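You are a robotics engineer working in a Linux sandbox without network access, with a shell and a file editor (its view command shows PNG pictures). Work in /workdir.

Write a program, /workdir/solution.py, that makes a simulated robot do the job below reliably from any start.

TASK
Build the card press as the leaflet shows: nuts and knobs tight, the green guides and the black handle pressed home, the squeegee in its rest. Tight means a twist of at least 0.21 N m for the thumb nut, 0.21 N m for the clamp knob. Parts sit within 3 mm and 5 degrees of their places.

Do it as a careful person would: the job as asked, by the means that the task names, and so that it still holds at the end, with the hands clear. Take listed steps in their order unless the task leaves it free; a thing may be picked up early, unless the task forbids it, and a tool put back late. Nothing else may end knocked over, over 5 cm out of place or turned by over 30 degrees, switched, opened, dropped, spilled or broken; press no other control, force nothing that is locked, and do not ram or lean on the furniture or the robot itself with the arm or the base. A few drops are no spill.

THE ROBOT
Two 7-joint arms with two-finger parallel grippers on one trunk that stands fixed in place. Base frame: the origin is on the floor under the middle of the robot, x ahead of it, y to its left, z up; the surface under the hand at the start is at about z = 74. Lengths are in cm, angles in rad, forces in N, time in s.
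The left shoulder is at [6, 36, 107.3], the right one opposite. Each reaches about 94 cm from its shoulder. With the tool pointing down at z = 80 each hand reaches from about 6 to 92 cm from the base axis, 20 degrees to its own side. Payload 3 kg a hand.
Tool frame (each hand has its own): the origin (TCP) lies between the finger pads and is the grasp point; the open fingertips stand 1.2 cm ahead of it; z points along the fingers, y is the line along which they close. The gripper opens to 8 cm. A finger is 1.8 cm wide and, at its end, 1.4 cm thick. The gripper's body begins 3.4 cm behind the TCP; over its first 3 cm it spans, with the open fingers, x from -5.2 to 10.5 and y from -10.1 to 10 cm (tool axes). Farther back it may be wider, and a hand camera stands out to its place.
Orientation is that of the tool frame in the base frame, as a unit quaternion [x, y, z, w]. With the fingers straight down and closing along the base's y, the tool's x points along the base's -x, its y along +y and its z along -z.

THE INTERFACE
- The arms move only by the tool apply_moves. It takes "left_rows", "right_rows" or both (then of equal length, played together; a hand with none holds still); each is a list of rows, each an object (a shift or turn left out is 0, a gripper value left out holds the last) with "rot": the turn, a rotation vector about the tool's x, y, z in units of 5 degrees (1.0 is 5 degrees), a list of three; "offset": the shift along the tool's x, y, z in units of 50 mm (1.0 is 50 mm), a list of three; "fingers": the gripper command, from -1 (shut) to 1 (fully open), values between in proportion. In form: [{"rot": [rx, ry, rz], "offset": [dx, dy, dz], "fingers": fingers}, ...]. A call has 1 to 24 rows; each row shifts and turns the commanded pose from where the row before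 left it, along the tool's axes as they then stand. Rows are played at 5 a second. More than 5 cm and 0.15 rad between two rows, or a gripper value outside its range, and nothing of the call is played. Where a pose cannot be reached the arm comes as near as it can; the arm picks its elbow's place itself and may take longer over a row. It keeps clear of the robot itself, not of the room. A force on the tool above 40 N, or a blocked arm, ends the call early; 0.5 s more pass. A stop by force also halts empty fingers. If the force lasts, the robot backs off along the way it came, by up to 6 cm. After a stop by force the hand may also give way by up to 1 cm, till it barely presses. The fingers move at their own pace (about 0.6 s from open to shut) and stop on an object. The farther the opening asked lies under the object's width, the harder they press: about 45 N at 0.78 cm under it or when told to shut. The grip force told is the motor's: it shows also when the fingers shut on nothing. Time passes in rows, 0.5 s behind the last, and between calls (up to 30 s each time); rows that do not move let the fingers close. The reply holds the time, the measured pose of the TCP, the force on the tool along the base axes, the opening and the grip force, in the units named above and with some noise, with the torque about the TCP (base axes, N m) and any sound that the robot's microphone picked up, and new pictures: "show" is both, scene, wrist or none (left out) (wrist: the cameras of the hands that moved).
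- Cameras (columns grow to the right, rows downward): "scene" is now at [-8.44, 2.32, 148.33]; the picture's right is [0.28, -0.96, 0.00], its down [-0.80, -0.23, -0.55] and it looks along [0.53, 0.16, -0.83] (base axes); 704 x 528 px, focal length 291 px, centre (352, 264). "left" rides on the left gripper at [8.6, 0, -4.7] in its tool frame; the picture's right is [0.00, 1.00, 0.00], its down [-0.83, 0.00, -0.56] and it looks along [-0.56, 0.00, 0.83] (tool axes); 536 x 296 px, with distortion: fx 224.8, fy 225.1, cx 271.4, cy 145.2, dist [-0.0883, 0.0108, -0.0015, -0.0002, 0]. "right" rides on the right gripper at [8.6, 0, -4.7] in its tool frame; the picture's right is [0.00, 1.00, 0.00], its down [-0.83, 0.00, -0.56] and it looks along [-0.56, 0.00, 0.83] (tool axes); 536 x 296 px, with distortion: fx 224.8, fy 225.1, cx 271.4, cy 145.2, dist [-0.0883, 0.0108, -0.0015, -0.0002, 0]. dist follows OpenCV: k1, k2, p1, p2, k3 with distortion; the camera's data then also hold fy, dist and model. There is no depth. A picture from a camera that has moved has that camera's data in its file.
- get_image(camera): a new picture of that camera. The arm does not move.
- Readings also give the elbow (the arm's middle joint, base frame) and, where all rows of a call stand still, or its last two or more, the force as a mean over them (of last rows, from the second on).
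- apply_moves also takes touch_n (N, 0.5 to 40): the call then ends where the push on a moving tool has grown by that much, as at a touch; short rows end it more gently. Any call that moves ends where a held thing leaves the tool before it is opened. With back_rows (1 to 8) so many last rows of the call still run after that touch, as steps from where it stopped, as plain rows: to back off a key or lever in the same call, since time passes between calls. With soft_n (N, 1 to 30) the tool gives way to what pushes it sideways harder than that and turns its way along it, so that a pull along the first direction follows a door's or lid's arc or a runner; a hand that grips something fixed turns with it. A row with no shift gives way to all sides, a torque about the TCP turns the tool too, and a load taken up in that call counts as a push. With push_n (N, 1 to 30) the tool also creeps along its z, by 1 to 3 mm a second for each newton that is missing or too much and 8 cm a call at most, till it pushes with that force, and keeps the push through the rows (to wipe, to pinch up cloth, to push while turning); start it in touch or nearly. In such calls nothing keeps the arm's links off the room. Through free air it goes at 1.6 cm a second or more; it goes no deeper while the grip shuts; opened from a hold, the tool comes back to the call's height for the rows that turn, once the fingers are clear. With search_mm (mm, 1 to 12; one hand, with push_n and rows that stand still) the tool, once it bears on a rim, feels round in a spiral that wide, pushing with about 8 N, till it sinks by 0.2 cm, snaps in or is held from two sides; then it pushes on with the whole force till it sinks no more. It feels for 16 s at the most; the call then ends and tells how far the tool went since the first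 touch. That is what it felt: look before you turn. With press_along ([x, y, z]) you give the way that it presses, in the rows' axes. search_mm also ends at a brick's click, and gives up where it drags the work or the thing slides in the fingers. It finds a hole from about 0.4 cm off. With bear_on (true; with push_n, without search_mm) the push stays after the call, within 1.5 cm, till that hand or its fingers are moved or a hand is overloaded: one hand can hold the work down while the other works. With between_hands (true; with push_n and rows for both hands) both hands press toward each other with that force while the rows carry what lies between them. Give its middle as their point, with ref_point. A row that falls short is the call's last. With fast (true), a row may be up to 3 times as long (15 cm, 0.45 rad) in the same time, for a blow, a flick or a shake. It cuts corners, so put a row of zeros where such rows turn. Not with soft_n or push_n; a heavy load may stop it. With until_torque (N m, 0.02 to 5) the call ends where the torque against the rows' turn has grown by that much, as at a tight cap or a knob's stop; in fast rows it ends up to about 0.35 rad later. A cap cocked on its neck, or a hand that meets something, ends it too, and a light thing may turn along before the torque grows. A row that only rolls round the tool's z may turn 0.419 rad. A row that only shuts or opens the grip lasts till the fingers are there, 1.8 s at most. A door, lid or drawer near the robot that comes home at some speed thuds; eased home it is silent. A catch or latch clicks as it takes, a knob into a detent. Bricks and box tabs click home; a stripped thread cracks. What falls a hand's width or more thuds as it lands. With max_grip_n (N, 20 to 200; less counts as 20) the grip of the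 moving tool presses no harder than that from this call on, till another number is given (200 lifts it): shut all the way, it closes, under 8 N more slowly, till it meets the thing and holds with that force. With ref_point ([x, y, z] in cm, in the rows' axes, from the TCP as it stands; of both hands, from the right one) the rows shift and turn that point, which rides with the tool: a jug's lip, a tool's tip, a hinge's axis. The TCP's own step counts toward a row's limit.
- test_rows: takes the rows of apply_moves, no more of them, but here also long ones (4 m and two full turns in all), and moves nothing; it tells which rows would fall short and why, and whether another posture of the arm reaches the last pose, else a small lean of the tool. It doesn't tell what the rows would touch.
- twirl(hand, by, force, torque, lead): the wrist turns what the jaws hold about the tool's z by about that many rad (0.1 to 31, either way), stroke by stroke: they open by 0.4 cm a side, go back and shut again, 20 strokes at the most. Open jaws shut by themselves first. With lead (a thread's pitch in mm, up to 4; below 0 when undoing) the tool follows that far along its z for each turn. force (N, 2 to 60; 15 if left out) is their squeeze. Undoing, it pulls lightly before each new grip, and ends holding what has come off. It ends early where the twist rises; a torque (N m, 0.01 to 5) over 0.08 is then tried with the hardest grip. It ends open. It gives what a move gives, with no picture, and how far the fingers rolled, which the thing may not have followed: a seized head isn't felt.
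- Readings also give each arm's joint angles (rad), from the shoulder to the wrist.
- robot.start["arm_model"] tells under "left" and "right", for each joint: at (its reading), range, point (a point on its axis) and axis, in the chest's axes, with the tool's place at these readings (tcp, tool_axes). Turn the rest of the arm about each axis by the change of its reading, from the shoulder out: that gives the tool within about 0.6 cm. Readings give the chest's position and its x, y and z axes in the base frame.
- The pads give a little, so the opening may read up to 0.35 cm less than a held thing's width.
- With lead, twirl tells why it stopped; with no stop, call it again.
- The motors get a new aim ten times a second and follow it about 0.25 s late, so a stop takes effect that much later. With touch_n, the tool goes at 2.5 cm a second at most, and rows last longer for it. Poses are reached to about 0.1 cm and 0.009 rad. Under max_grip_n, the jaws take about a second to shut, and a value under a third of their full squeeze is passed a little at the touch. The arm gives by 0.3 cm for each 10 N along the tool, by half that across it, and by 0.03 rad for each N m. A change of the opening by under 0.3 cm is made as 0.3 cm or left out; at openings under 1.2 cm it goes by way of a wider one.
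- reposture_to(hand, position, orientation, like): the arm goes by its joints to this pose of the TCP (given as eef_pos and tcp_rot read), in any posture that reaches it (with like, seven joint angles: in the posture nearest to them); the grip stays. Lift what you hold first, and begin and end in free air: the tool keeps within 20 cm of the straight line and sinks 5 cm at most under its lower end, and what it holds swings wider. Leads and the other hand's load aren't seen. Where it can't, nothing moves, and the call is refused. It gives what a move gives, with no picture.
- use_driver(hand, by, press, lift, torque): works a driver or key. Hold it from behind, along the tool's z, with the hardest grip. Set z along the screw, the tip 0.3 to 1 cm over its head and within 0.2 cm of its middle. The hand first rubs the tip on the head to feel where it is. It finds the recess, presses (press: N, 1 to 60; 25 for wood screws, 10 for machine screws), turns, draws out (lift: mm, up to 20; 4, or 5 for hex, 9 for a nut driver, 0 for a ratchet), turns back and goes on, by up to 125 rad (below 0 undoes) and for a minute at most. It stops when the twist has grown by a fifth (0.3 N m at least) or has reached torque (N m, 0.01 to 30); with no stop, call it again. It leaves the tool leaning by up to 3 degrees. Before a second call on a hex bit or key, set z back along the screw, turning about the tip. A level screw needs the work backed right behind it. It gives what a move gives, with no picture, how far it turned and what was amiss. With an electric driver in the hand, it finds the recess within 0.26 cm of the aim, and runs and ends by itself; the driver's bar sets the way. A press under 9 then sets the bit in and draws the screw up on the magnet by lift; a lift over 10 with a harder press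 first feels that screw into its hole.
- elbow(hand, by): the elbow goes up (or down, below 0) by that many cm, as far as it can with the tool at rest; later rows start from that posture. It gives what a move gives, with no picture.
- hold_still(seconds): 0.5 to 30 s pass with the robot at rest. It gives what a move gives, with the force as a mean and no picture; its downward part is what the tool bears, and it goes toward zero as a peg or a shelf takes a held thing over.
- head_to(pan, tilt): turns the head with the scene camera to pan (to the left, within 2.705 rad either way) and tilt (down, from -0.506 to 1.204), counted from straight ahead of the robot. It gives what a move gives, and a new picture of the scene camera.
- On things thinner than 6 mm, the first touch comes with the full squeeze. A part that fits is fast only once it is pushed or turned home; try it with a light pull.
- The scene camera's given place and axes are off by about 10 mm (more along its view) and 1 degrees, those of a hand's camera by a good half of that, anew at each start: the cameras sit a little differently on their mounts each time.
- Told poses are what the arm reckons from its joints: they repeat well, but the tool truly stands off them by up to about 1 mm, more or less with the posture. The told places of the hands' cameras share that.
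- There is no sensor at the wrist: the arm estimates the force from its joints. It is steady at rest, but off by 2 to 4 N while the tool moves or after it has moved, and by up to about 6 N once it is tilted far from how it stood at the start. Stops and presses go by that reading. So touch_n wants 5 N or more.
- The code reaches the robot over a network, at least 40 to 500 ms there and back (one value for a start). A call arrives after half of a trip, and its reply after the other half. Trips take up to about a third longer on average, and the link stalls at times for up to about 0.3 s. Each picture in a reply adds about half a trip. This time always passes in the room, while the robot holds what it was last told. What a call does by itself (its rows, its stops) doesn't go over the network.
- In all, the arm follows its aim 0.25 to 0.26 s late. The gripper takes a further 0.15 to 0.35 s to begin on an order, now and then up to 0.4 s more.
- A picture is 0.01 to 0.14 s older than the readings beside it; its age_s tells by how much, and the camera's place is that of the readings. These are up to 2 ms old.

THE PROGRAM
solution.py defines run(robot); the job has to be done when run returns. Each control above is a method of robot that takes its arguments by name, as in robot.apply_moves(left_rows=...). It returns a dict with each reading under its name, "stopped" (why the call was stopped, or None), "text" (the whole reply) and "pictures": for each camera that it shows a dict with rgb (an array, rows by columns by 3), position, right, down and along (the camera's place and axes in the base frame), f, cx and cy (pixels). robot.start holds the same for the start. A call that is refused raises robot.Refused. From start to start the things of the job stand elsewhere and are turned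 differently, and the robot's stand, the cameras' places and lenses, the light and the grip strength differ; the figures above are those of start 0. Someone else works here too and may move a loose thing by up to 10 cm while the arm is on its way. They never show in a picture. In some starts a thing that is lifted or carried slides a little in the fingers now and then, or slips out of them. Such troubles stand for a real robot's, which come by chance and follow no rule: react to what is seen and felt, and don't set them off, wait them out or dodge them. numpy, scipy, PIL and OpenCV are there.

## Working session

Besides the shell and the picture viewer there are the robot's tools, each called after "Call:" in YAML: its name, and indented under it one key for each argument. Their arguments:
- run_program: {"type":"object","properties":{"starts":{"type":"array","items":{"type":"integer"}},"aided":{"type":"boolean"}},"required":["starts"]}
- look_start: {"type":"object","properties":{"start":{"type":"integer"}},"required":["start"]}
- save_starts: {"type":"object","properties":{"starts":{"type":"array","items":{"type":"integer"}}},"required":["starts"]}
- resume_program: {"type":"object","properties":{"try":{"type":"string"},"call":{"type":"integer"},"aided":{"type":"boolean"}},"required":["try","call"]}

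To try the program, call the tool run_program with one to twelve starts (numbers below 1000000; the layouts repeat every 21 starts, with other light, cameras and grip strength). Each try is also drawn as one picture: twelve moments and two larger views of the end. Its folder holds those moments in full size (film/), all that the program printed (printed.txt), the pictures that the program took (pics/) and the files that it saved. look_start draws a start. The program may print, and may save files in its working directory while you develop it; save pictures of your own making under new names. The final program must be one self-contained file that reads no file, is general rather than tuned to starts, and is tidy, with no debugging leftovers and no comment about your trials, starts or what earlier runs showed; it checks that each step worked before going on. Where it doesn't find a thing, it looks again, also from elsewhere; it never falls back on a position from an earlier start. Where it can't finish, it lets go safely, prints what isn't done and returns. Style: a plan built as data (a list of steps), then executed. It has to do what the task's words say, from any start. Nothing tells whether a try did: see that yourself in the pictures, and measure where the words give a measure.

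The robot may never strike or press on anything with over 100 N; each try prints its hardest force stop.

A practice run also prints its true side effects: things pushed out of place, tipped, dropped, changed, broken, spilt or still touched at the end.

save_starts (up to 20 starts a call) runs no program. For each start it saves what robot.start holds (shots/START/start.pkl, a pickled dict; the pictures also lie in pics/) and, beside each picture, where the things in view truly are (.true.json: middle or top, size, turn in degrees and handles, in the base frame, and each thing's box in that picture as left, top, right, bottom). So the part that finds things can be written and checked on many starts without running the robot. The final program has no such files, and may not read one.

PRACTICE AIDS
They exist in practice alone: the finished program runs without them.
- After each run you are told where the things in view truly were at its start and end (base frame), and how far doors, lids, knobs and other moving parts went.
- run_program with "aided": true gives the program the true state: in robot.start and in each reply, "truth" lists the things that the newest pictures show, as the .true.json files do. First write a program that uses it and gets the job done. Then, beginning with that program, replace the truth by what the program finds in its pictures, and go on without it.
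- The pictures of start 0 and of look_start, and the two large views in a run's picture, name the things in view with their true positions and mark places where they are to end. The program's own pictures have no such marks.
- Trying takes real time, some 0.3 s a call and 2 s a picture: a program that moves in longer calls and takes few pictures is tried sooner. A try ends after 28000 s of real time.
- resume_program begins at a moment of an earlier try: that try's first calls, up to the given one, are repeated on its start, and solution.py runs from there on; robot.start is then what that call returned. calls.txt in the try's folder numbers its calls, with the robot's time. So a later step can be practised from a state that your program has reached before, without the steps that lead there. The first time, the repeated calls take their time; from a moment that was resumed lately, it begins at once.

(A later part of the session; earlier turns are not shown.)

```bash
cd /workdir/src && cat c_view.py d_find.py
```

```text
# ---------------------------------------------------------------- pictures

def camera_pose(picture):
    axes = np.stack([picture[name] for name in ("right", "down", "along")], 1)
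    return pose(picture["position"], Rotation.from_matrix(axes).as_matrix())


class View:
    """A picture with the pose of its camera, and the solids of the hand that took it."""

    def __init__(self, picture, correction=np.eye(4), hand_solids=(), white=None):
        self.told = camera_pose(picture)
        self.pose = self.told @ correction
        self.hand_solids = list(hand_solids)
        self.focal = np.array([picture["f"], picture.get("fy", picture["f"])])
        self.middle = np.array([picture["cx"], picture["cy"]])
        self.dist = np.array(picture.get("dist", np.zeros(5)), float)
        self.rgb = cv2.GaussianBlur(np.asarray(picture["rgb"], np.float32), (0, 0), 0.6)
        self.size = np.array(self.rgb.shape[1::-1])
        self.white = white
        self.labels = {}

    @property
    def eye(self):
        return self.pose[:3, 3]

    def project(self, points):
        local = (points - self.eye) @ self.pose[:3, :3]
        flat = np.clip(local[..., :2] / np.maximum(local[..., 2:], 0.05), -3, 3)
        x, y = flat[..., 0], flat[..., 1]
        k1, k2, p1, p2 = self.dist[:4]
        square = x * x + y * y
        gain = 1 + k1 * square + k2 * square ** 2
        bent = np.stack([x * gain + 2 * p1 * x * y + p2 * (square + 2 * x * x),
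                         y * gain + 2 * p2 * x * y + p1 * (square + 2 * y * y)], -1)
        return bent * self.focal + self.middle

    def rays(self, pixels):
        flat = (np.reshape(pixels, (-1, 1, 2)) - self.middle) / self.focal
        flat = cv2.undistortPoints(flat, np.eye(3), self.dist)[:, 0]
        return unit(np.c_[flat, np.ones(len(flat))] @ self.pose[:3, :3].T)

    def at_height(self, pixels, z):
        rays = self.rays(pixels)
        return self.eye + rays * (z - self.eye[2]) / np.minimum(rays[:, 2:], -0.01)

    def shows(self, points, others=()):
        """Which points are in the picture and hidden neither by the hand nor by other solids."""
        pixels = self.project(points)
        shown = ((pixels > 2) & (pixels < self.size - 3)).all(1)
        if shown.any():
            middle = points[shown].mean(0)
            spread, sight = length(points[shown] - middle).max(), self.eye - middle
            for solid in [*self.hand_solids, *others]:
                along = np.clip((solid.centre - middle) @ sight / (sight @ sight), 0, 1)
                if length(middle + along * sight - solid.centre) < solid.radius + spread:
                    shown[shown] = ~solid.hides(points[shown], self.eye)
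        return shown

    def sample(self, pixels, image=None, method=cv2.INTER_CUBIC):
        return cv2.remap(self.rgb if image is None else image, np.asarray(pixels, np.float32), None,
                         method, borderMode=cv2.BORDER_REPLICATE)

    def patches(self, colour):
        """The numbered patches of a colour."""
        if colour not in self.labels:
            mask = (colour_map(colour, self.rgb / self.white) > 0.5).astype(np.uint8)
            self.labels[colour] = cv2.connectedComponents(cv2.medianBlur(mask, 3))[1]
        return self.labels[colour]

    @cached_property
    def feathered(self):
        """The picture times a weight that fades at its rim and at the fingers, and that weight."""
        free = np.pad(np.ones(self.size[::-1] - 2, np.uint8), 1)
        for solid in self.hand_solids:
            cv2.fillConvexPoly(free, cv2.convexHull(self.project(solid.corners).astype(np.int32)), 0)
        weight = np.clip((cv2.distanceTransform(free, cv2.DIST_L2, 3) - 3) / 25, 0, 1)[..., None] ** 2
        return np.dstack([self.rgb / self.white * weight, weight]).astype(np.float32)


class Trace:
    """The edge points of a shape in one view, each matched to the nearest clear edge there."""

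    def __init__(self, view, shape, at, reach, others=()):
        self.view = view
        index, contour = shape.seen_from(carry(inverse(at), view.eye))
        shown = view.shows(carry(at, shape.points[index]), others)
        self.share = shape.weights[index[shown]].sum() / (shape.weights[index].sum() + 1e-9)
        self.index, self.contour = index[shown], contour[shown]
        self.points = shape.points[self.index]
        pixels = view.project(carry(at, self.points))
        run = view.project(carry(at, self.points + 0.01 * shape.tangents[self.index])) - pixels
        self.normals = unit(run)[:, ::-1] * [1, -1]
        self.extent = shape.weights[self.index] * np.minimum(length(run) / 0.12, 1)
        self.targets, self.weights, self.support = pixels, self.extent, self.extent
        if len(pixels):
            self.match(pixels, unit(run), reach)

    def match(self, pixels, tangents, reach):
        steps = np.arange(-reach - 1, reach + 1.01, 0.5)
        line = pixels[:, None] + steps[:, None] * self.normals[:, None]
        before, after = (self.view.sample(line + side * tangents[:, None]) for side in (-0.6, 0.6))
        colours = (before + after) / 2
        across = length(colours[:, 2:] - colours[:, :-2])
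        along = length(after - before)[:, 1:-1] / 1.2
        steps = steps[1:-1]
        contrast = across / (3 + 0.05 * colours[:, 1:-1].mean(-1))
        clear = contrast ** 2 / (1 + contrast ** 2) * (across / (np.hypot(across, along) + 1e-6)) ** 6
        peaks = np.zeros(across.shape, bool)
        peaks[:, 1:-1] = (across[:, 1:-1] >= across[:, :-2]) & (across[:, 1:-1] > across[:, 2:])
        merit = peaks * clear * contrast ** 0.3 * np.exp(-(steps / reach) ** 2)
        rows, best = np.arange(len(pixels)), np.clip(merit.argmax(1), 1, len(steps) - 2)
        low, top, high = (across[rows, best + k] for k in (-1, 0, 1))
        found = steps[best] + np.clip(0.25 * (high - low) / (2 * top - low - high + 1e-6), -0.3, 0.3)
        self.targets = pixels + found[:, None] * self.normals
        self.weights = self.extent * (peaks * clear)[rows, best]
        self.support = self.weights * np.exp(-(found / 1.1) ** 2)

    def misses(self, at):
        """How many pixels each point lies off its edge, with the shape at this pose."""
        return ((self.view.project(carry(at, self.points)) - self.targets) * self.normals).sum(1)


def robust_step(misses, weights, scale, pull, spread):
    """The step that best cancels misses(step); a prior of that spread draws it toward pull."""
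    count = len(pull)
    now = misses(np.zeros(count))
    slope = np.stack([(misses(0.01 * axis) - now) / 0.01 for axis in np.eye(count)], 1)
    prior, step = 1 / np.square(spread), np.zeros(count)
    for width in (2 * scale, scale, scale):
        weighted = slope.T * weights / (1 + ((now + slope @ step) / width) ** 2) ** 2
        step = np.linalg.solve(weighted @ slope + np.diag(prior), prior * pull - weighted @ now)
    return step


def fit(shape, start, views, reaches=(5, 4, 3, 2, 1.5), spread=(2, 20), others=(), within=np.eye(4)):
    """The pose near the start at which the shape's edges meet those in the views. With a pose of the
    shape within a frame, the start and the spread are those of that frame."""
    at, spread = start, np.repeat(spread, 6 // len(spread))
    for reach in reaches if views else ():
        traces = [Trace(view, shape, at @ within, reach, others) for view in views]

        def misses(step):
            moved = nudged(at, step) @ within
            return np.concatenate([trace.misses(moved) for trace in traces])
        weights = np.concatenate([trace.weights for trace in traces])
        at = nudged(at, robust_step(misses, weights, 0.6 * reach, difference(at, start), spread))
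    return at @ within


def edge_score(shape, at, views, others=()):
    """The share of the shape's visible edges that the views bear out."""
    traces = [Trace(view, shape, at, 1.5, others) for view in views]
    if max((trace.share for trace in traces), default=0) < 0.1:
        return 0.0
    return sum(t.support.sum() for t in traces) / (sum(t.extent.sum() for t in traces) + 1)


# ---------------------------------------------------------------- finding things in pictures

def ramp(value, zero, one):
    return np.clip((value - zero) / (one - zero), 0, 1)


def colour_map(name, rgb):
    """How well each pixel fits the named colour, from 0 to 1; rgb is in shares of the base's white."""
    logs = np.log(np.maximum(rgb, 0) + 0.02)
    red, blue, light = logs[..., 0] - logs[..., 1], logs[..., 2] - logs[..., 1], rgb[..., 1]
    grey = [(red + blue, -0.08, 0), (blue, -0.08, -0.02), (blue, 0.3, 0.2), (red, 0.15, 0.08)]
    rules = {"blue": [(blue, 0.2, 0.5)],
             "red": [(red + 0.6 * blue, 0.25, 0.55)],
             "yellow": [(blue, -0.4, -0.7), (red, -0.15, 0), (red + 0.25 * blue, 0.25, 0.15)],
             "green": [(red, -0.2, -0.45), (blue, -0.18, -0.32)],
             "teal": [(red, -0.2, -0.3), (blue, -0.25, -0.15), (blue, 0.15, 0.05)],
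             "wood": [(red + 0.45 * blue, 0.02, 0.05), (blue, -0.03, -0.1)],
             "pale": grey + [(light, 0.3, 0.45)],
             "black": grey + [(light, 0.7, 0.5)]}[name]
    return np.min([ramp(*rule) for rule in rules], 0)


def level_points(xs, ys, z):
    return np.stack([*np.meshgrid(xs, ys, indexing="ij"), np.full((len(xs), len(ys)), z)], -1)


def peaks(image, count, apart):
    """The rows and columns of the highest local peaks."""
    spots = np.argwhere((image >= cv2.dilate(image, np.ones((apart, apart), np.uint8))) & (image > 0))
    return spots[np.argsort(-image[tuple(spots.T)])[:count]]


def best_match(image, xs, ys, z, half, pattern, yaws):
    """How well and where on a level picture a pattern fits best; pattern(x, y) is its brightness."""
    cell = xs[1] - xs[0]
    rows, columns = (round(side / cell) for side in half)
    grid = level_points(np.arange(-rows, rows + 1), np.arange(-columns, columns + 1), 0) * cell
    best = -1, None
    for yaw in yaws:
        template = pattern(*np.moveaxis(grid @ turn(Z * yaw), -1, 0)[:2]).astype(np.float32)
        _, match, _, (column, row) = cv2.minMaxLoc(cv2.matchTemplate(image, template, cv2.TM_CCOEFF_NORMED))
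        if match > best[0]:
            best = match, pose([xs[row + rows], ys[column + columns], z], turn(Z * yaw))
    return best


class Overview:
    """Views of the table, blended into pictures from straight above for any height."""

    CELL = 0.2

    def __init__(self, views, low, high):
        self.views = views
        self.xs, self.ys = (np.arange(low[k], high[k], self.CELL) for k in (0, 1))
        self.levels = {}

    def level(self, z):
        z = round(z * 2) / 2
        if z not in self.levels:
            size = len(self.ys), len(self.xs)
            points = cv2.resize(level_points(self.xs, self.ys, z), (size[0] // 3, size[1] // 3))
            total = np.zeros((*size[::-1], 4), np.float32)
            for view in self.views:
                near = (1 + (length(points[..., :2] - view.eye[:2]) / 12) ** 2) ** -5
                pixels = cv2.resize(view.project(points).astype(np.float32), size)
                total += view.sample(pixels, view.feathered, cv2.INTER_LINEAR) \
                    * cv2.resize(near.astype(np.float32), size)[..., None]
            self.levels[z] = total[..., :3] / (total[..., 3:] + 1e-12)
        return self.levels[z]

    def spot(self, row, column, z):
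        return np.array([self.xs[row], self.ys[column], z])

    def colour_spots(self, kind, z, free, count):
        """The middles of the largest patches of a part's colour."""
        shade = colour_map(kind.colour, self.level(z)) * free(level_points(self.xs, self.ys, z))
        shade = cv2.morphologyEx(shade.astype(np.float32), cv2.MORPH_OPEN, np.ones((3, 3)))
        shade = cv2.GaussianBlur(shade, (0, 0), 0.55 * kind.shape.radius / self.CELL)
        return [self.spot(*peak, z) for peak in peaks(shade - 0.04, count, 11)]

    def outline_guesses(self, kind, floor, free, count):
        """Poses on a floor of this height at which the part's outline and colour fit best."""
        guesses = []
        for rest in kind.rests:
            heights = kind.painted_corners @ rest[2, :3] + rest[2, 3]
            picture = self.level(floor + heights.max())
            slopes = [cv2.Sobel(picture, cv2.CV_32F, 1 - k, k) / (0.15 + 0.25 * picture) for k in (1, 0)]
            field = np.dstack([(slopes[0] ** 2 - slopes[1] ** 2).sum(2), 2 * (slopes[0] * slopes[1]).sum(2)])
            field = cv2.GaussianBlur(field / (1 + length(field)[..., None]), (0, 0), 0.6)
            field = np.dstack([field, colour_map(kind.colour, picture)])
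            step = min(12, 40 / kind.shape.radius)
            yaws = np.arange(0, 360 / (kind.fold if abs(rest[2, 2]) > 0.99 else 1), step)
            poses = [pose(rot=turn(Z * yaw)) @ rest for yaw in yaws]
            margin = int(kind.shape.radius / self.CELL) + 6
            field = np.pad(field, ((margin, margin), (margin, margin), (0, 0)))
            matches = np.array([cv2.matchTemplate(field, self.stencil(kind, at, margin), cv2.TM_CCORR) for at in poses])
            best = matches.max(0) * free(level_points(self.xs, self.ys, floor + heights.max()))
            guesses += [(best[row, column], shifted(poses[matches[:, row, column].argmax()], self.spot(row, column, floor)))
                        for row, column in peaks(best, count, 11)]
        guesses.sort(key=lambda guess: -guess[0])
        return [at for _, at in guesses[:count + 2]]

    def stencil(self, kind, at, margin):
        """What the part looks like from above: the directions of its edges, and where its colour is."""
        shape, stencil = kind.shape, np.zeros((2 * margin + 1, 2 * margin + 1, 3), np.float32)

        def cells(points):
            return np.rint(carry(at, points)[:, :2] / self.CELL + margin).astype(np.int32)
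        index, _ = shape.seen_from(carry(inverse(at), 500 * Z))
        tangents = shape.tangents[index] @ at[:2, :3].T
        weights = shape.weights[index] * length(tangents)
        double = 2 * np.radians(heading(tangents) + 90)
        np.add.at(stencil, tuple(cells(shape.points[index]).T),
                  np.c_[np.cos(double), np.sin(double), 0 * double] * (weights / weights.sum())[:, None])
        inside = np.zeros(stencil.shape[:2], np.uint8)
        for solid in kind.painted:
            cv2.fillConvexPoly(inside, cv2.convexHull(cells(solid.corners)[:, ::-1].copy()), 1)
        around = cv2.dilate(inside, np.ones((9, 9), np.uint8)) - cv2.dilate(inside, np.ones((3, 3), np.uint8))
        stencil[..., 2] = inside / inside.sum() - 0.7 * around / around.sum()
        return stencil


def tangent_planes(kind, spot, view, others):
    """Planes through the eye that touch the patch of a part's colour at the spot: normals and offsets."""
    middle = view.project(spot)
    reach = 1.35 * kind.shape.radius * view.focal[0] / abs((spot - view.eye) @ view.pose[:3, 2])
    labels = view.patches(kind.colour)
    pixels = np.argwhere(labels)[:, ::-1]
    pixels = pixels[length(pixels - middle) < reach]
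    owners = labels[pixels[:, 1], pixels[:, 0]]
    central = owners[length(pixels - middle) < 0.6 * reach]
    if len(central) < 15:
        return []
    pixels = pixels[owners == np.bincount(central).argmax()]
    ways = circle(1, 0, 20)[:, :2]
    touch = pixels[(pixels @ ways.T).argmax(0)] + 0.3 * ways
    normals = unit(np.cross(view.rays(touch), view.rays(touch + ways[:, ::-1] * [1, -1])))
    beyond = view.eye + view.rays(touch + 2 * ways) * (length(spot - view.eye) - 1)
    return np.c_[normals, normals @ view.eye][view.shows(beyond, others)]


def hull_guesses(kind, spot, views, others):
    """Poses at which the part's hull touches the rim of its patch of colour in every view."""
    planes = np.array([plane for view in views for plane in tangent_planes(kind, spot, view, others)])
    if len(planes) < 12:
        return []
    normals = planes[:, :3]
    gaps = planes[:, 3] - normals @ spot - ((normals @ kind.turns) @ kind.shape.corners.T).max(-1)
    weights = np.ones(gaps.shape)
    for _ in range(4):
        weighted = normals.T * weights[:, None]
        shifts = np.linalg.solve(weighted @ normals + 0.02 * np.eye(3), weighted @ gaps[..., None])[..., 0]
        weights = 1 / (1 + ((gaps - shifts @ normals.T) / 0.12) ** 2)
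    cost, guesses = -np.log(weights).mean(1), []
    for _ in range(4):
        best = cost.argmin()
        guesses.append(pose(spot + shifts[best], kind.turns[best]))
        cost[angle(kind.turns[:, :, 2], kind.turns[best, :, 2]) < 50] = np.inf
    return guesses


def colour_score(kind, at, views, others=()):
    """The share of the part's visible painted surface that has its colour."""
    points = carry(at, kind.paint)
    shades = [colour_map(kind.colour, view.sample(view.project(points)[None])[0] / view.white)[view.shows(points, others)]
              for view in views]
    return sum(map(np.sum, shades)) / (sum(map(len, shades)) + 1)


def rating(kind, at, views, others=()):
    """How well the views bear out a part at this pose, from 0 to 1."""
    return edge_score(kind.shape, at, views, others) * ramp(colour_score(kind, at, views, others), 0, 0.65)


@dataclass(eq=False)
class Part:
    kind: Kind
    pose: np.ndarray = None
    last_seen: np.ndarray = None
    seated: bool = False

    def solids(self):
        return [solid.moved(self.pose) for solid in self.kind.shape.solids]


class Scene:
    """Where the fixtures and the parts are. A part that is held, or not found yet, has no pose."""

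    def __init__(self):
        self.parts = []

    def set_fixtures(self, mat, leaflet):
        """The mat has the frame in which the base first stands."""
        self.mat, self.leaflet = mat, leaflet
        self.table = mat[2, 3] + TABLE_TOP
        self.floors = [TABLE.moved(mat), MAT.moved(mat)]
        self.set_base(mat)

    def set_base(self, base):
        """Move the base with all that is seated on it."""
        for part in self.parts:
            if part.seated:
                part.pose = base @ inverse(self.base) @ part.pose
        self.base = base
        self.fixtures = ([solid.moved(self.mat) for solid in (RACK, *HOLDER)]
                         + [solid.moved(base) for solid in BASE.solids] + [LEAFLET.moved(self.leaflet)])
        self.ground = HeightMap(self.floors + self.fixtures)
        self.mapped = [], self.ground

    def part_solids(self, without=None):
        return [solid for part in self.parts if part is not without and part.pose is not None
                for solid in part.solids()]

    def solids(self, without=None):
        return self.fixtures + self.part_solids(without)

    def heights(self, without=None):
        state = [part.pose.tobytes() for part in self.parts if part is not without and part.pose is not None]
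        if state != self.mapped[0]:
            self.mapped = state, HeightMap(self.part_solids(without), self.ground)
        return self.mapped[1]

    def overview(self, views):
        return Overview(views, self.mat[:2, 3] + [-22, -62], self.mat[:2, 3] + [40, 60])

    def find_leaflet(self, overview):
        """The leaflet stands behind the base; its white lower edge shows on the wood."""
        pale = colour_map("pale", overview.level(self.table))
        pale[overview.xs < self.base[0, 3] + 15.5] = 0
        match, rough = best_match(pale, overview.xs, overview.ys, self.table, (5, 25),
                                  lambda x, y: (abs(y) < 21.2) * (x > 0) * np.where(x < 1.5, 1, 0.6), range(-20, 21))
        dbg('leaflet', match, P(inverse(self.base) @ rough))
        if match > 0.4:
            self.set_fixtures(self.base, fit(Shape([LEAFLET], spacing=1), rough, overview.views, (6, 4, 3, 2),
                                             (1, 1, 1e-3, 1e-3, 1e-3, 3), self.fixtures[:-1]))

    def plausibility(self, kind, at, others):
        """1 for a pose at which the part rests on something; less where it floats or sinks in."""
        skin = carry(at, kind.skin)
        near = [solid for solid in others if length(solid.centre - at[:3, 3]) < solid.radius + kind.shape.radius]
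        gaps = [solid.gap(skin).min() for solid in self.floors + near]
        sunk = min(gaps[:2] if kind.vivid else gaps)
        return 0.5 + 0.5 * ramp(max(min(gaps), -sunk), 0.55, 0.2)

    def settled(self, kind, at):
        """The nearest pose in which the part would rest on level ground."""
        ups = kind.ups @ at[:3, :3].T
        at = pose(at[:3, 3], swing(ups[ups[:, 2].argmax()], Z) @ at[:3, :3])
        gap = self.ground.headroom(at[None], kind.skin, 0)[0]
        return shifted(at, -Z * gap * (abs(gap) < 0.8))

    def best_fit(self, kind, guesses, views, others):
        """The rating and the pose that fit best, from the guesses and what looks like the best of them."""
        fits = []

        def attempt(guess, reaches=(4, 3, 2, 1.5)):
            at = fit(kind.shape, guess, views, reaches, others=others)
            usual = kind.vivid or at[2, 2] > 0.7 or kind.two_sided and at[2, 2] < -0.7
            score = rating(kind, at, views, others) * self.plausibility(kind, at, others)
            fits.append((score * (1 if usual else 0.8), at))
            dbg_alt(*fits[-1])
            fits.sort(key=lambda entry: -entry[0])
        for guess in guesses:
            attempt(guess)
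        if not fits or fits[0][0] < 0.08:
            return 0, None
        for twin in [fits[0][1] @ twin for twin in kind.twins]:
            attempt(twin)
        attempt(self.settled(kind, fits[0][1]))
        attempt(self.settled(kind, fits[0][1]), (10, 7, 5, 3, 2, 1.5))
        return fits[0]

    def search(self, kind, overview, floors, count):
        """Ratings and poses of the likeliest new parts of a kind that lie on floors of these heights."""
        heights, others, found = self.heights(), self.solids(), []

        def nearest(spot):
            views = [view for view in overview.views if view.shows(spot[None])[0]]
            return sorted(views, key=lambda view: length(view.eye - spot))[:5]
        for floor in floors:
            if kind.vivid:
                for spot in overview.colour_spots(kind, floor + 1, lambda spots: self.fixtures[-1].gap(spots) > 0, count + 5):
                    views = nearest(spot)
                    found.append(self.best_fit(kind, hull_guesses(kind, spot, views, others), views, others))
            else:
                for guess in overview.outline_guesses(kind, floor, lambda tops: heights.height(tops) < tops[..., 2] + 0.5, count + 2):
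                    found.append(self.best_fit(kind, [guess], nearest(guess[:3, 3]), others))
        kept = [(None, part.pose) for part in self.parts if part.kind is kind and part.pose is not None]
        known = len(kept)
        for score, at in sorted(found, key=lambda entry: -entry[0]):
            if score > 0 and all(length((at - other)[:3, 3]) > max(1.8, kind.shape.radius / 2) for _, other in kept):
                kept.append((score, at))
        return kept[known:]
```

```bash
cd /workdir/src && cat e_arm.py f_world.py
```

```text
# ---------------------------------------------------------------- room for the hands

class HeightMap:
    """How high things stand over each spot of the table."""

    CELL, LOW, CELLS = 0.15, np.array([5.0, -90.0]), (800, 1400)

    def __init__(self, solids, under=None):
        self.tops = np.zeros(self.CELLS, np.float32) if under is None else under.tops.copy()
        self.widened = {0: self.tops}
        for solid in solids:
            low, high = self.cells(solid.corners.min(0)), self.cells(solid.corners.max(0)) + 1
            window = np.s_[low[0]:high[0], low[1]:high[1]]
            spots = np.moveaxis(np.mgrid[window], 0, -1) * self.CELL + self.LOW
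            rise = np.where(abs(solid.normals[:, 2]) < 1e-6, 1e-6, solid.normals[:, 2])
            levels = (solid.offsets - spots @ solid.normals[:, :2].T) / rise
            top, bottom = levels[..., rise > 0].min(-1), levels[..., rise < 0].max(-1)
            self.tops[window] = np.maximum(self.tops[window], np.where(top >= bottom, top, 0))

    def cells(self, points):
        cells = np.rint((points[..., :2] - self.LOW) / self.CELL).astype(np.int32)
        return np.clip(cells, 0, np.array(self.CELLS, np.int32) - 1)

    def height(self, points, within=0):
        """The highest top within that distance of each point."""
        if within not in self.widened:
            size = 2 * round(within / self.CELL) + 1
            form = cv2.MORPH_ELLIPSE if within < 2 else cv2.MORPH_RECT
            self.widened[within] = cv2.dilate(self.tops, cv2.getStructuringElement(form, (size, size)))
        cells = self.cells(points)
        return self.widened[within][cells[..., 0], cells[..., 1]]

    def headroom(self, poses, points, within):
        """For each pose, the least height of its points over everything within that distance."""
        placed = points @ np.swapaxes(poses[:, :3, :3], 1, 2) + poses[:, None, :3, 3]
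        return (placed[..., 2] - self.height(placed, within)).min(1)


# ---------------------------------------------------------------- the arms

def glide(start, end, twist=None):
    """Poses along the straight way; with a twist, the tool rolls by that much as its axis swings."""
    shares = np.linspace(0, 1, 25)[:, None]
    if twist is None:
        rots = start[:3, :3] @ turn(shares * difference(start, end)[3:])
    else:
        lean = turn_vector(swing(start[:3, 2], end[:3, 2]))
        rots = turn(shares * lean) @ start[:3, :3] @ turn(shares * twist * Z)
    spots = start[:3, 3] + shares * (end[:3, 3] - start[:3, 3])
    return np.array([pose(spot, rot) for spot, rot in zip(spots, rots)])


def paced(way, speed):
    """One pose a row along the way, setting off and arriving gently. speed is in cm a second."""
    steps = np.array([difference(a, b) for a, b in zip(way, way[1:])])
    rows = np.r_[0, np.cumsum(np.maximum(length(steps[:, :3]) * 5 / speed, length(steps[:, 3:]) / 8) + 1e-6)]
    for count in itertools.count(1):
        strides = np.minimum(1, np.minimum(np.arange(count) + 1, count - np.arange(count)) * 8 / speed)
        if strides.sum() >= rows[-1]:
            break
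    marks = np.interp(np.cumsum(strides) * rows[-1] / strides.sum(), rows, np.arange(len(way)))
    legs = np.minimum(marks.astype(int), len(steps) - 1)
    return [nudged(way[leg], steps[leg] * (mark - leg)) for leg, mark in zip(legs, marks)]


@dataclass
class Postures:
    """For each of some tool poses: the strain of the best posture (infinite out of reach), its
    wrist and elbow, and the bearing of the wrist about the tool's axis."""
    strain: np.ndarray
    wrist: np.ndarray
    elbow: np.ndarray
    bearing: np.ndarray


class Arm:
    """One arm: what it was told, what it reads, what it holds, and its camera."""

    UPPER, FORE, TOOL, CRANK = 32.66, 39.28, 20.7, 8.8
    UPPER_KINK, FORE_KINK = np.radians([14.63, 12.13])

    def __init__(self, robot, hand):
        self.robot, self.hand = robot, hand
        self.side = 1 if hand == "left" else -1
        model = robot.start["arm_model"][hand]
        self.shoulder = np.add(model["point"][0], robot.start["chest position"])
        self.limits = np.degrees(model["range"])
        self.rest_joints = list(model["at"])
        self.correction, self.white = np.eye(4), np.full(3, 180.0)
        self.mounts = []
        self.load = self.grip = None
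        self.read(robot.start)
        self.aim = self.pose

    def read(self, reply):
        def reading(name):
            return np.array(reply[f"{self.hand}_{name}"], float)
        self.pose = pose(reading("eef_pos"), Rotation.from_quat(reading("tcp_rot")).as_matrix())
        self.force, self.torque = reading("ft_force"), reading("ft_torque")
        self.width, self.squeeze = float(reading("grip_width")), float(reading("gripper_force"))
        self.joints, self.elbow = np.degrees(reading("joint angles")), reading("elbow")
        self.stopped, self.text = reply["stopped"], reply["text"]
        picture = reply.get("pictures", {}).get(self.hand)
        if picture:
            self.mounts.append(inverse(self.pose) @ camera_pose(picture))
            mean = np.mean(self.mounts, 0)
            self.mount = pose(mean[:3, 3], Rotation.from_matrix(mean[:3, :3]).as_matrix())
            self.pose = camera_pose(picture) @ inverse(self.mount)
            fingers = [solid.moved(self.pose) for solid in finger_solids(self.width, 0.15)]
            self.view = View(picture, self.correction, fingers, self.white)
            dbg_view(self, picture, reply)

    def call(self, control, **arguments):
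        """Run a control that steers the tool by itself, and go on from where it ends."""
        reply = getattr(self.robot, control)(hand=self.hand, **arguments)
        self.read(reply)
        dbg_keys(reply)
        dbg_call(self, control, arguments)
        self.aim = self.pose

    def play(self, poses, width=None, **options):
        """Move through these poses, one a row. Tells whether the tool got to the last of them."""
        for first in range(0, len(poses), 24):
            rows = []
            for target in poses[first:first + 24]:
                step = difference(self.aim, target) / 5
                rows.append({"offset": step[:3].round(6).tolist(), "rot": step[3:].round(6).tolist()})
                self.aim = target
            if width is not None:
                rows[0]["fingers"] = float(np.clip(width / 4 - 1, -1, 1))
            self.read(self.robot.apply_moves(**{f"{self.hand}_rows": rows}, **options))
            dbg_call(self, len(rows), dict(options, width=width))
            miss = difference(self.aim, self.pose)
            astray = length(miss[:3]) > 0.5 or length(miss[3:]) > 2
            if self.stopped or astray or "push_n" in options or "soft_n" in options:
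                self.aim = self.pose
            if self.stopped or astray:
                return False
        return True

    def move(self, target, speed=10, **options):
        return self.play(paced(glide(self.aim, target), speed), **options)

    def open_to(self, width, **options):
        self.play([self.aim], width, **options)

    def look(self):
        """A picture taken at rest in free air, where the readings also tell how the aim has drifted."""
        self.play([self.aim], show="wrist")
        self.aim = nudged(self.aim, difference(self.aim, self.pose) * np.repeat([0.5, 0.15], 3))
        return self.view

    def postures(self, tools):
        """Solve the arm for each tool pose, trying every bearing of the wrist about the tool's axis."""
        tools = np.asarray(tools, np.float32)
        low, high = self.limits[6]
        last_joint = np.linspace(low + 10, high - 10, 45, dtype=np.float32)
        bearing = np.radians(180 + self.side * last_joint)
        x, y, z, spot = (tools[:, None, :3, k] for k in range(4))
        crank = np.cos(bearing)[:, None] * x + np.sin(bearing)[:, None] * y
        wrist = spot - self.TOOL * z - self.CRANK * crank
        span = length(wrist - self.shoulder)
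        out = (wrist - self.shoulder) / span[..., None]
        aside = unit(np.cross(Z, out))
        up = np.cross(out, aside)

        def corner(a, b, opposite):
            return np.arccos(np.clip((a * a + b * b - opposite ** 2) / (2 * a * b), -1, 1))

        def dot(a, b):
            return np.einsum("...k,...k", a, b)
        fold = np.degrees(np.pi - corner(self.UPPER, self.FORE, span) + self.UPPER_KINK + self.FORE_KINK)
        droop, lift = corner(self.FORE, span, self.UPPER) + self.FORE_KINK, corner(self.UPPER, span, self.FORE)
        hinge = np.cross(crank, z)
        wanted = dot(out, hinge) / np.tan(droop) / (np.hypot(dot(up, hinge), dot(aside, hinge)) + 1e-9)
        swivel = np.arctan2(dot(aside, hinge), dot(up, hinge)) - np.arccos(np.clip(wanted, -1, 1))
        to_elbow = np.cos(swivel)[..., None] * up + np.sin(swivel)[..., None] * aside
        forearm = np.cos(droop)[..., None] * out - np.sin(droop)[..., None] * to_elbow
        bend = np.degrees(np.arctan2(dot(forearm, crank), dot(forearm, z)))
        roll = np.degrees(np.arccos(np.clip(dot(np.cross(to_elbow, out), hinge), -1, 1)))
        swivel = abs(wrap(np.degrees(swivel)))
        strain = ((swivel / 30) ** 2 + (np.maximum(0, fold - 160) / 12) ** 2
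                  + (np.maximum(0, span - 67) / 4) ** 2 + (np.maximum(0, roll - 70) / 40) ** 2
                  + (np.maximum(0, 25 - bend) / 20) ** 2
                  + (np.maximum(0, abs(last_joint - (low + high) / 2) - 125) / 30) ** 2)
        strain[(abs(wanted) > 1) | (swivel > 35) | (fold > self.limits[3, 1] - 1.5) | (span > 71.2)
               | (roll > 125) | (bend < 5) | (bend > 165)] = np.inf
        elbow = self.shoulder + self.UPPER * (np.cos(lift)[..., None] * out + np.sin(lift)[..., None] * to_elbow)
        best = strain.argmin(1)
        chosen = np.arange(len(tools)), best
        return Postures(strain[chosen], wrist[chosen], elbow[chosen], np.degrees(bearing[best]))

    def strain(self, tools, heights):
        """The strain of each tool pose; infinite also where the wrist or forearm has no room."""
        found = self.postures(tools)
        for share in (0, 0.3):
            spots = found.wrist + share * (found.elbow - found.wrist)
            for within, above in ((4.5, 9), (8, 5)):
                found.strain[spots[:, 2] < heights.height(spots, within) + above] = np.inf
        return found.strain

    def twist_to(self, target):
        """The roll on the way to the target that keeps the last joint within its range."""
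        swung = swing(self.aim[:3, 2], target[:3, 2]) @ self.aim[:3, :3]
        twist = turn_vector(swung.T @ target[:3, :3])[2]
        expected = 180 + self.side * self.joints[6] - self.postures([target]).bearing[0]
        return expected + wrap(twist - expected)

    def route(self, target, heights, width):
        """A free way to the target: up, across with all the turning, and down."""
        twist = self.twist_to(target)
        points = [PALM_POINTS, finger_points(self.width), finger_points(width)]
        if self.load:
            points.append(carry(self.grip, self.load.kind.skin))
        points, best = np.vstack(points), (np.inf, None)
        arch = np.sin(np.linspace(0, np.pi, 25))[:, None]
        for bow in ([0, 0, 0], [8, 0, 0], [-8, 0, 0], [16, 0, 0], [-16, 0, 0], [0, 0, 12]):
            way = glide(self.aim, target, twist)
            way[:, :3, 3] += arch * bow
            lack = 1.2 - heights.headroom(way, points, 1.5)
            rise = np.maximum(0, np.minimum(np.maximum.accumulate(lack), np.maximum.accumulate(lack[::-1])[::-1]))
            way[:, 2, 3] += ndimage.uniform_filter1d(ndimage.maximum_filter1d(rise, 9, mode="nearest"), 7, mode="nearest")
            cost = rise.max() + length(np.array(bow)) / 4 + np.minimum(self.strain(way, heights), 60).sum() / 4
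            if cost < best[0]:
                best = cost, [self.aim, *way, target]
            if cost < 6:
                break
        return best[1]

    def travel(self, target, heights, width=None):
        """Go to the target over everything on the table; a width is set on the way."""
        for _ in range(2):
            way = self.route(target, heights, self.width if width is None else width)
            if self.play(paced(way, 16 if self.load else 23), width):
                if self.postures([target]).elbow[0, 2] - self.elbow[2] > 2:
                    self.raise_elbow()
                return
            if self.stopped and "reach" not in self.stopped:
                break
            self.raise_elbow()
        raise Setback(f"the {self.hand} hand did not get there: {self.stopped}")

    def raise_elbow(self):
        try:
            self.call("elbow", by=20)
        except self.robot.Refused:
            pass

    def settle(self, target):
        """Come exactly to a pose close by. The arm ignores very small steps, so it takes a run-up."""
        off = pose(target[:3, 3] + [0.25, 0.25, 0.4], turn([1.4, 1.4, 1.4]) @ target[:3, :3])
        return self.play(paced(glide(self.aim, off), 10) + [target])


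# ---------------------------------------------------------------- the workplace

ANY_FLOOR = np.array([0.6, -TABLE_TOP, 1.8 - TABLE_TOP])


def rough_base(view):
    """The white base on its dark mat, as the scene camera sees it; None if it is not there."""
    xs, ys, z = np.arange(15, 105, 0.5), np.arange(-60, 90, 0.5), TABLE_HEIGHT - TABLE_TOP
    light = np.log(view.sample(view.project(level_points(xs, ys, z))).min(-1).clip(5))
    match, base = best_match(light, xs, ys, z, (17, 20), lambda x, y: (abs(x) < 14.5) & (abs(y) < 13.5), range(-30, 31, 3))
    dbg('rough base', match, P(base))
    return base if match > 0.55 else None


def guide_hole_pixels(view, base, doubt):
    """Pairs of a guide hole and its place in the view, for a base that may be off by that many cm."""
    grey = view.rgb.mean(2)
    ground = cv2.morphologyEx(grey, cv2.MORPH_CLOSE, np.ones((23, 23), np.uint8))
    _, _, stats, spots = cv2.connectedComponentsWithStats((grey < 0.72 * ground).astype(np.uint8))
    places = view.at_height(spots, base[2, 3])
    expected = np.pi * (0.44 * view.focal[0] / ((places - view.eye) @ view.pose[:3, 2])) ** 2
    round_ = (abs(np.log(stats[:, 4] / expected)) < 0.9) & (stats[:, 4] > 0.55 * stats[:, 2] * stats[:, 3])
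    spots, places = spots[round_], places[round_]
    offsets = places[:, None] - carry(base, GUIDE_HOLES)
    best = []
    for shift in offsets[length(offsets) < doubt]:
        misses = length(offsets - shift)
        pairs = [(hole, spots[column.argmin()]) for hole, column in zip(GUIDE_HOLES, misses.T) if column.min() < 1.5]
        best = max(best, pairs, key=len)
    return best if len(best) >= 3 else []


class Workplace(Scene):
    """The scene, and the two arms that move in it and look at it."""

    def __init__(self, robot):
        super().__init__()
        self.robot = robot
        self.arms = [Arm(robot, hand) for hand in HANDS]

    def other(self, arm):
        return self.arms[arm is self.arms[0]]

    def park(self, arm):
        """Take the arm out to its own side."""
        spot = [arm.shoulder[0] + 34, arm.shoulder[1] + arm.side * 30 + 8, self.table + 30]
        if length(arm.aim[:3, 3] - spot) > 2:
            arm.travel(pose(spot, tool_turn(0)), self.heights())

    def go(self, arm, target, width=None):
        """Send one hand to a pose, after the other has made room."""
        other = self.other(arm)
        nearest = min(arm.side * target[1, 3], arm.side * arm.aim[1, 3])
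        if nearest - arm.side * other.aim[1, 3] < 45:
            self.park(other)
        arm.travel(target, self.heights(), width)

    def viewpoint(self, arm, spot, distance, yaw, pitch):
        """The cost and the tool pose of the view of a spot that comes nearest to the one asked."""
        camera = arm.mount @ arm.correction
        options = np.array(list(itertools.product(range(-180, 180, 15), (-30, -20, -10, 0, 10, 20, 30), (0, 4, 9, 16))))
        rots = turn(np.outer(yaw + options[:, 0], Z)) @ turn(np.outer(options[:, 1], Y)) @ DOWN
        tools = np.array([pose(spot - rot @ carry(camera, Z * (distance + more)), rot)
                          for rot, more in zip(rots, options[:, 2])])
        heights = self.heights()
        cost = abs(options[:, 0]) / 30 + abs(options[:, 1] - pitch) / 15 + options[:, 2] / 3
        sight = spot + unit((tools @ camera)[:, None, :3, 3] - spot) * np.arange(2, 9, 0.5)[:, None]
        cost += arm.strain(tools, heights) + 4 * ramp((heights.height(sight, 0.45) - sight[..., 2]).max(1), -1, 0.5)
        cost[heights.headroom(tools, np.vstack([PALM_POINTS, finger_points(8)]), 1.5) < 1.2] = np.inf
        return cost.min(), tools[cost.argmin()]

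    def look_at(self, arm, spot, distance, yaw, pitch):
        cost, tool = self.viewpoint(arm, spot, distance, yaw, pitch)
        if cost == np.inf:
            raise Setback(f"the {arm.hand} camera cannot see that place")
        self.go(arm, tool, None if arm.load else 8)
        return arm.look()

    def nearer_arm(self, spot):
        return min(self.arms, key=lambda arm: length(arm.shoulder - spot))

    def find_base(self):
        """Place the base roughly with the scene camera, then by its holes with a hand camera."""
        picture = self.robot.start["pictures"]["scene"]
        for pan in (0.2, 0.6, -0.3, 0.2):
            base = rough_base(View(picture))
            if base is not None:
                self.set_fixtures(base, base @ pose([11, 0, TABLE_TOP]))
                view = self.look_at(self.arms[0], carry(base, [-6, 0, 0]), 28, 0, 10)
                holes = guide_hole_pixels(view, base, 12)
                if holes:
                    base = shifted(base, np.mean([view.at_height(pixel, base[2, 3])[0] - carry(base, hole)
                                                  for hole, pixel in holes], 0))
                    return self.set_fixtures(base, base @ pose([16, 0, TABLE_TOP]))
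            for arm in self.arms:
                arm.move(pose(arm.shoulder + [36, 20 * arm.side, 5], DOWN), 20)
            picture = self.robot.head_to(pan=pan, tilt=0.9)["pictures"]["scene"]
        raise Setback("the base of the press is not to be seen")

    def calibrate(self):
        """Look at the base from several sides and then at the whole table; solve for the base's pose,
        and for how each camera sits and what it sees as white. Gives the views of the table."""
        shots, face = [], level_points(np.arange(-9, 7), np.arange(-11, 12), 0).reshape(-1, 3)
        for arm in self.arms:
            whites = []
            for yaw, pitch, distance, x in ((0, 0, 27, -3), (-40, 10, 21, -6), (0, 30, 22, -5), (40, -20, 20, -7),
                                            (80, 30, 20, -6), (130, 0, 21, -6)):
                view = self.look_at(arm, carry(self.base, [x, 0, 0]), distance, -arm.side * yaw, pitch)
                shots.append((arm, view, guide_hole_pixels(view, self.base, 4.5)))
                points = carry(self.base, face)
                whites.extend(view.sample(view.project(points)[None])[0][view.shows(points)])
            arm.white = np.median(whites, 0)
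        if any(sum(bool(holes) for taker, _, holes in shots if taker is arm) < 3 for arm in self.arms):
            raise Setback("the holes of the base are not to be seen")
        self.solve_cameras(shots)
        survey = self.survey()
        self.solve_cameras(shots + [(arm, view, guide_hole_pixels(view, self.base, 0.6)) for arm, view in survey])
        return [view for _, view in survey]

    def survey(self, shift=0):
        """Views from above of the whole table, each with the arm that took it."""
        shots = []
        for arm, columns in zip(self.arms[::-1], ((-10, -26, -42), (42, 26, 10))):
            for number, y in enumerate(columns):
                for x in (-14, 2, 18)[::1 - 2 * (number % 2)]:
                    spot = carry(self.mat, [x + shift, y + arm.side * shift, MAT_TOP])
                    shots.append((arm, self.look_at(arm, spot, 27, 0, 20)))
        return shots

    def solve_cameras(self, shots):
        state = [arm.correction for arm in self.arms] + [self.base]

        def apply(step):
            moved = [nudged(matrix, part) for matrix, part in zip(state, step.reshape(3, 6))]
            for arm, view, _ in shots:
                view.pose = view.told @ moved[self.arms.index(arm)]
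            return moved

        def hole_misses(step):
            base = apply(step)[2]
            return np.concatenate([view.project(carry(base, hole)) - pixel
                                   for _, view, holes in shots for hole, pixel in holes])

        def edge_misses(step):
            base = apply(step)[2]
            return np.concatenate([trace.misses(base) for trace in traces])
        spread = np.r_[np.full(15, 2.0), 1e-4, 1e-4, 3]
        for scale in (20, 5, 1.5, 1):
            state = apply(robust_step(hole_misses, 1.0, scale, np.zeros(18), spread))
        for reach in (3, 2, 1.5):
            traces = [Trace(view, BASE, state[2], reach) for _, view, _ in shots]
            weights = np.concatenate([t.weights * (1 + 3 * BASE.marked[t.index]) for t in traces])
            state = apply(robust_step(edge_misses, weights, 0.5 * reach, np.zeros(18), spread))
        dbg('calibrated', P(state[2]), [len(h) for _, _, h in shots], [round(float(edge_score(BASE, state[2], [v])), 2) for _, v, _ in shots], difference(np.eye(4), state[0]), difference(np.eye(4), state[1]))
        if edge_score(BASE, state[2], [view for _, view, _ in shots]) < 0.45:
            raise Setback("the pictures of the base do not agree")
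        for arm, correction in zip(self.arms, state):
            arm.correction = correction
        self.set_fixtures(state[2], state[2] @ inverse(self.base) @ self.leaflet)

    def take_stock(self, overview, floors, strict=False):
        """Look in an overview for all loose parts whose places are not known."""
        for kind in KINDS.values():
            missing = [part for part in self.parts if part.kind is kind and part.pose is None
                       and all(arm.load is not part for arm in self.arms)]
            if missing:
                for part, (score, at) in zip(missing, self.search(kind, overview, floors, len(missing))):
                    dbg('found', kind.name, score, P(at))
                    if score > (0.42 if strict and not kind.vivid else 0.2):
                        part.pose = at

    def look_over(self, spot):
        """Look at the table around a spot: forget what has gone from there, and find what is missing."""
        spot = np.r_[spot[:2], self.mat[2, 3]]
        arm = self.nearer_arm(spot)
        views = [self.look_at(arm, spot + [x, y, 0], 24, 0, 20) for x, y in ((-7, -7), (-7, 7), (7, 7), (7, -7))]
        for part in self.parts:
            if part.pose is not None and not part.seated and length(part.pose[:3, 3] - spot) < 18:
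                if rating(part.kind, part.pose, views, self.solids(part)) < 0.3:
                    part.pose, part.last_seen = None, part.pose[:3, 3]
        self.take_stock(Overview(views, spot - 24, spot + 24), self.table + ANY_FLOOR, strict=True)

    def find(self, part):
        """Look for a lost part around where it was last, then all over the table, then from elsewhere."""
        if part.pose is None and part.last_seen is not None:
            self.look_over(part.last_seen)
            part.last_seen = None
        for shift in (4, -4):
            if part.pose is None:
                self.take_stock(self.overview([view for _, view in self.survey(shift)]), self.table + ANY_FLOOR)
        if part.pose is None:
            raise Setback(f"a {part.kind.name} is not to be seen")

    def measure(self, part, views):
        """Fit a part anew to close views. If they do not show it there, its place is unknown again."""
        kind, others = part.kind, self.solids(part)
        guesses = [part.pose] + (hull_guesses(kind, part.pose[:3, 3], views, others) if kind.vivid else [])
        score, at = self.best_fit(kind, guesses, views, others)
        dbg_measure(self, part, score, at, views, others)
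        part.pose, part.last_seen = at if score > 0.25 else None, part.pose[:3, 3]
        if part.pose is None:
            raise Setback(f"the {kind.name} is not where it was")

    def look_around(self, arm, part, yaw):
        """Close views of a part from both sides of this yaw of the tool."""
        spot = carry(part.pose, part.kind.middle)
        yaws = sorted((yaw - 50, yaw + 50), key=lambda turned: abs(wrap(turned - heading(-arm.aim[:3, 0]))))
        return [self.look_at(arm, spot, 11 + part.kind.shape.radius, turned, 0) for turned in yaws]

    def track_base(self, views):
        """Measure the base anew: a light push slides it on its mat."""
        start = pose(np.r_[self.base[:2, 3], self.mat[2, 3]], self.base)
        others = self.part_solids()
        base = fit(BASE, start, views, (9, 6, 4, 3, 2, 1.5), (0.3, 0.3, 0.01, 1e-3, 1e-3, 0.3), others)
        dbg('track', edge_score(BASE, base, views, others), edge_score(BASE, start, views, others), difference(start, base))
        self.set_base(base)
```

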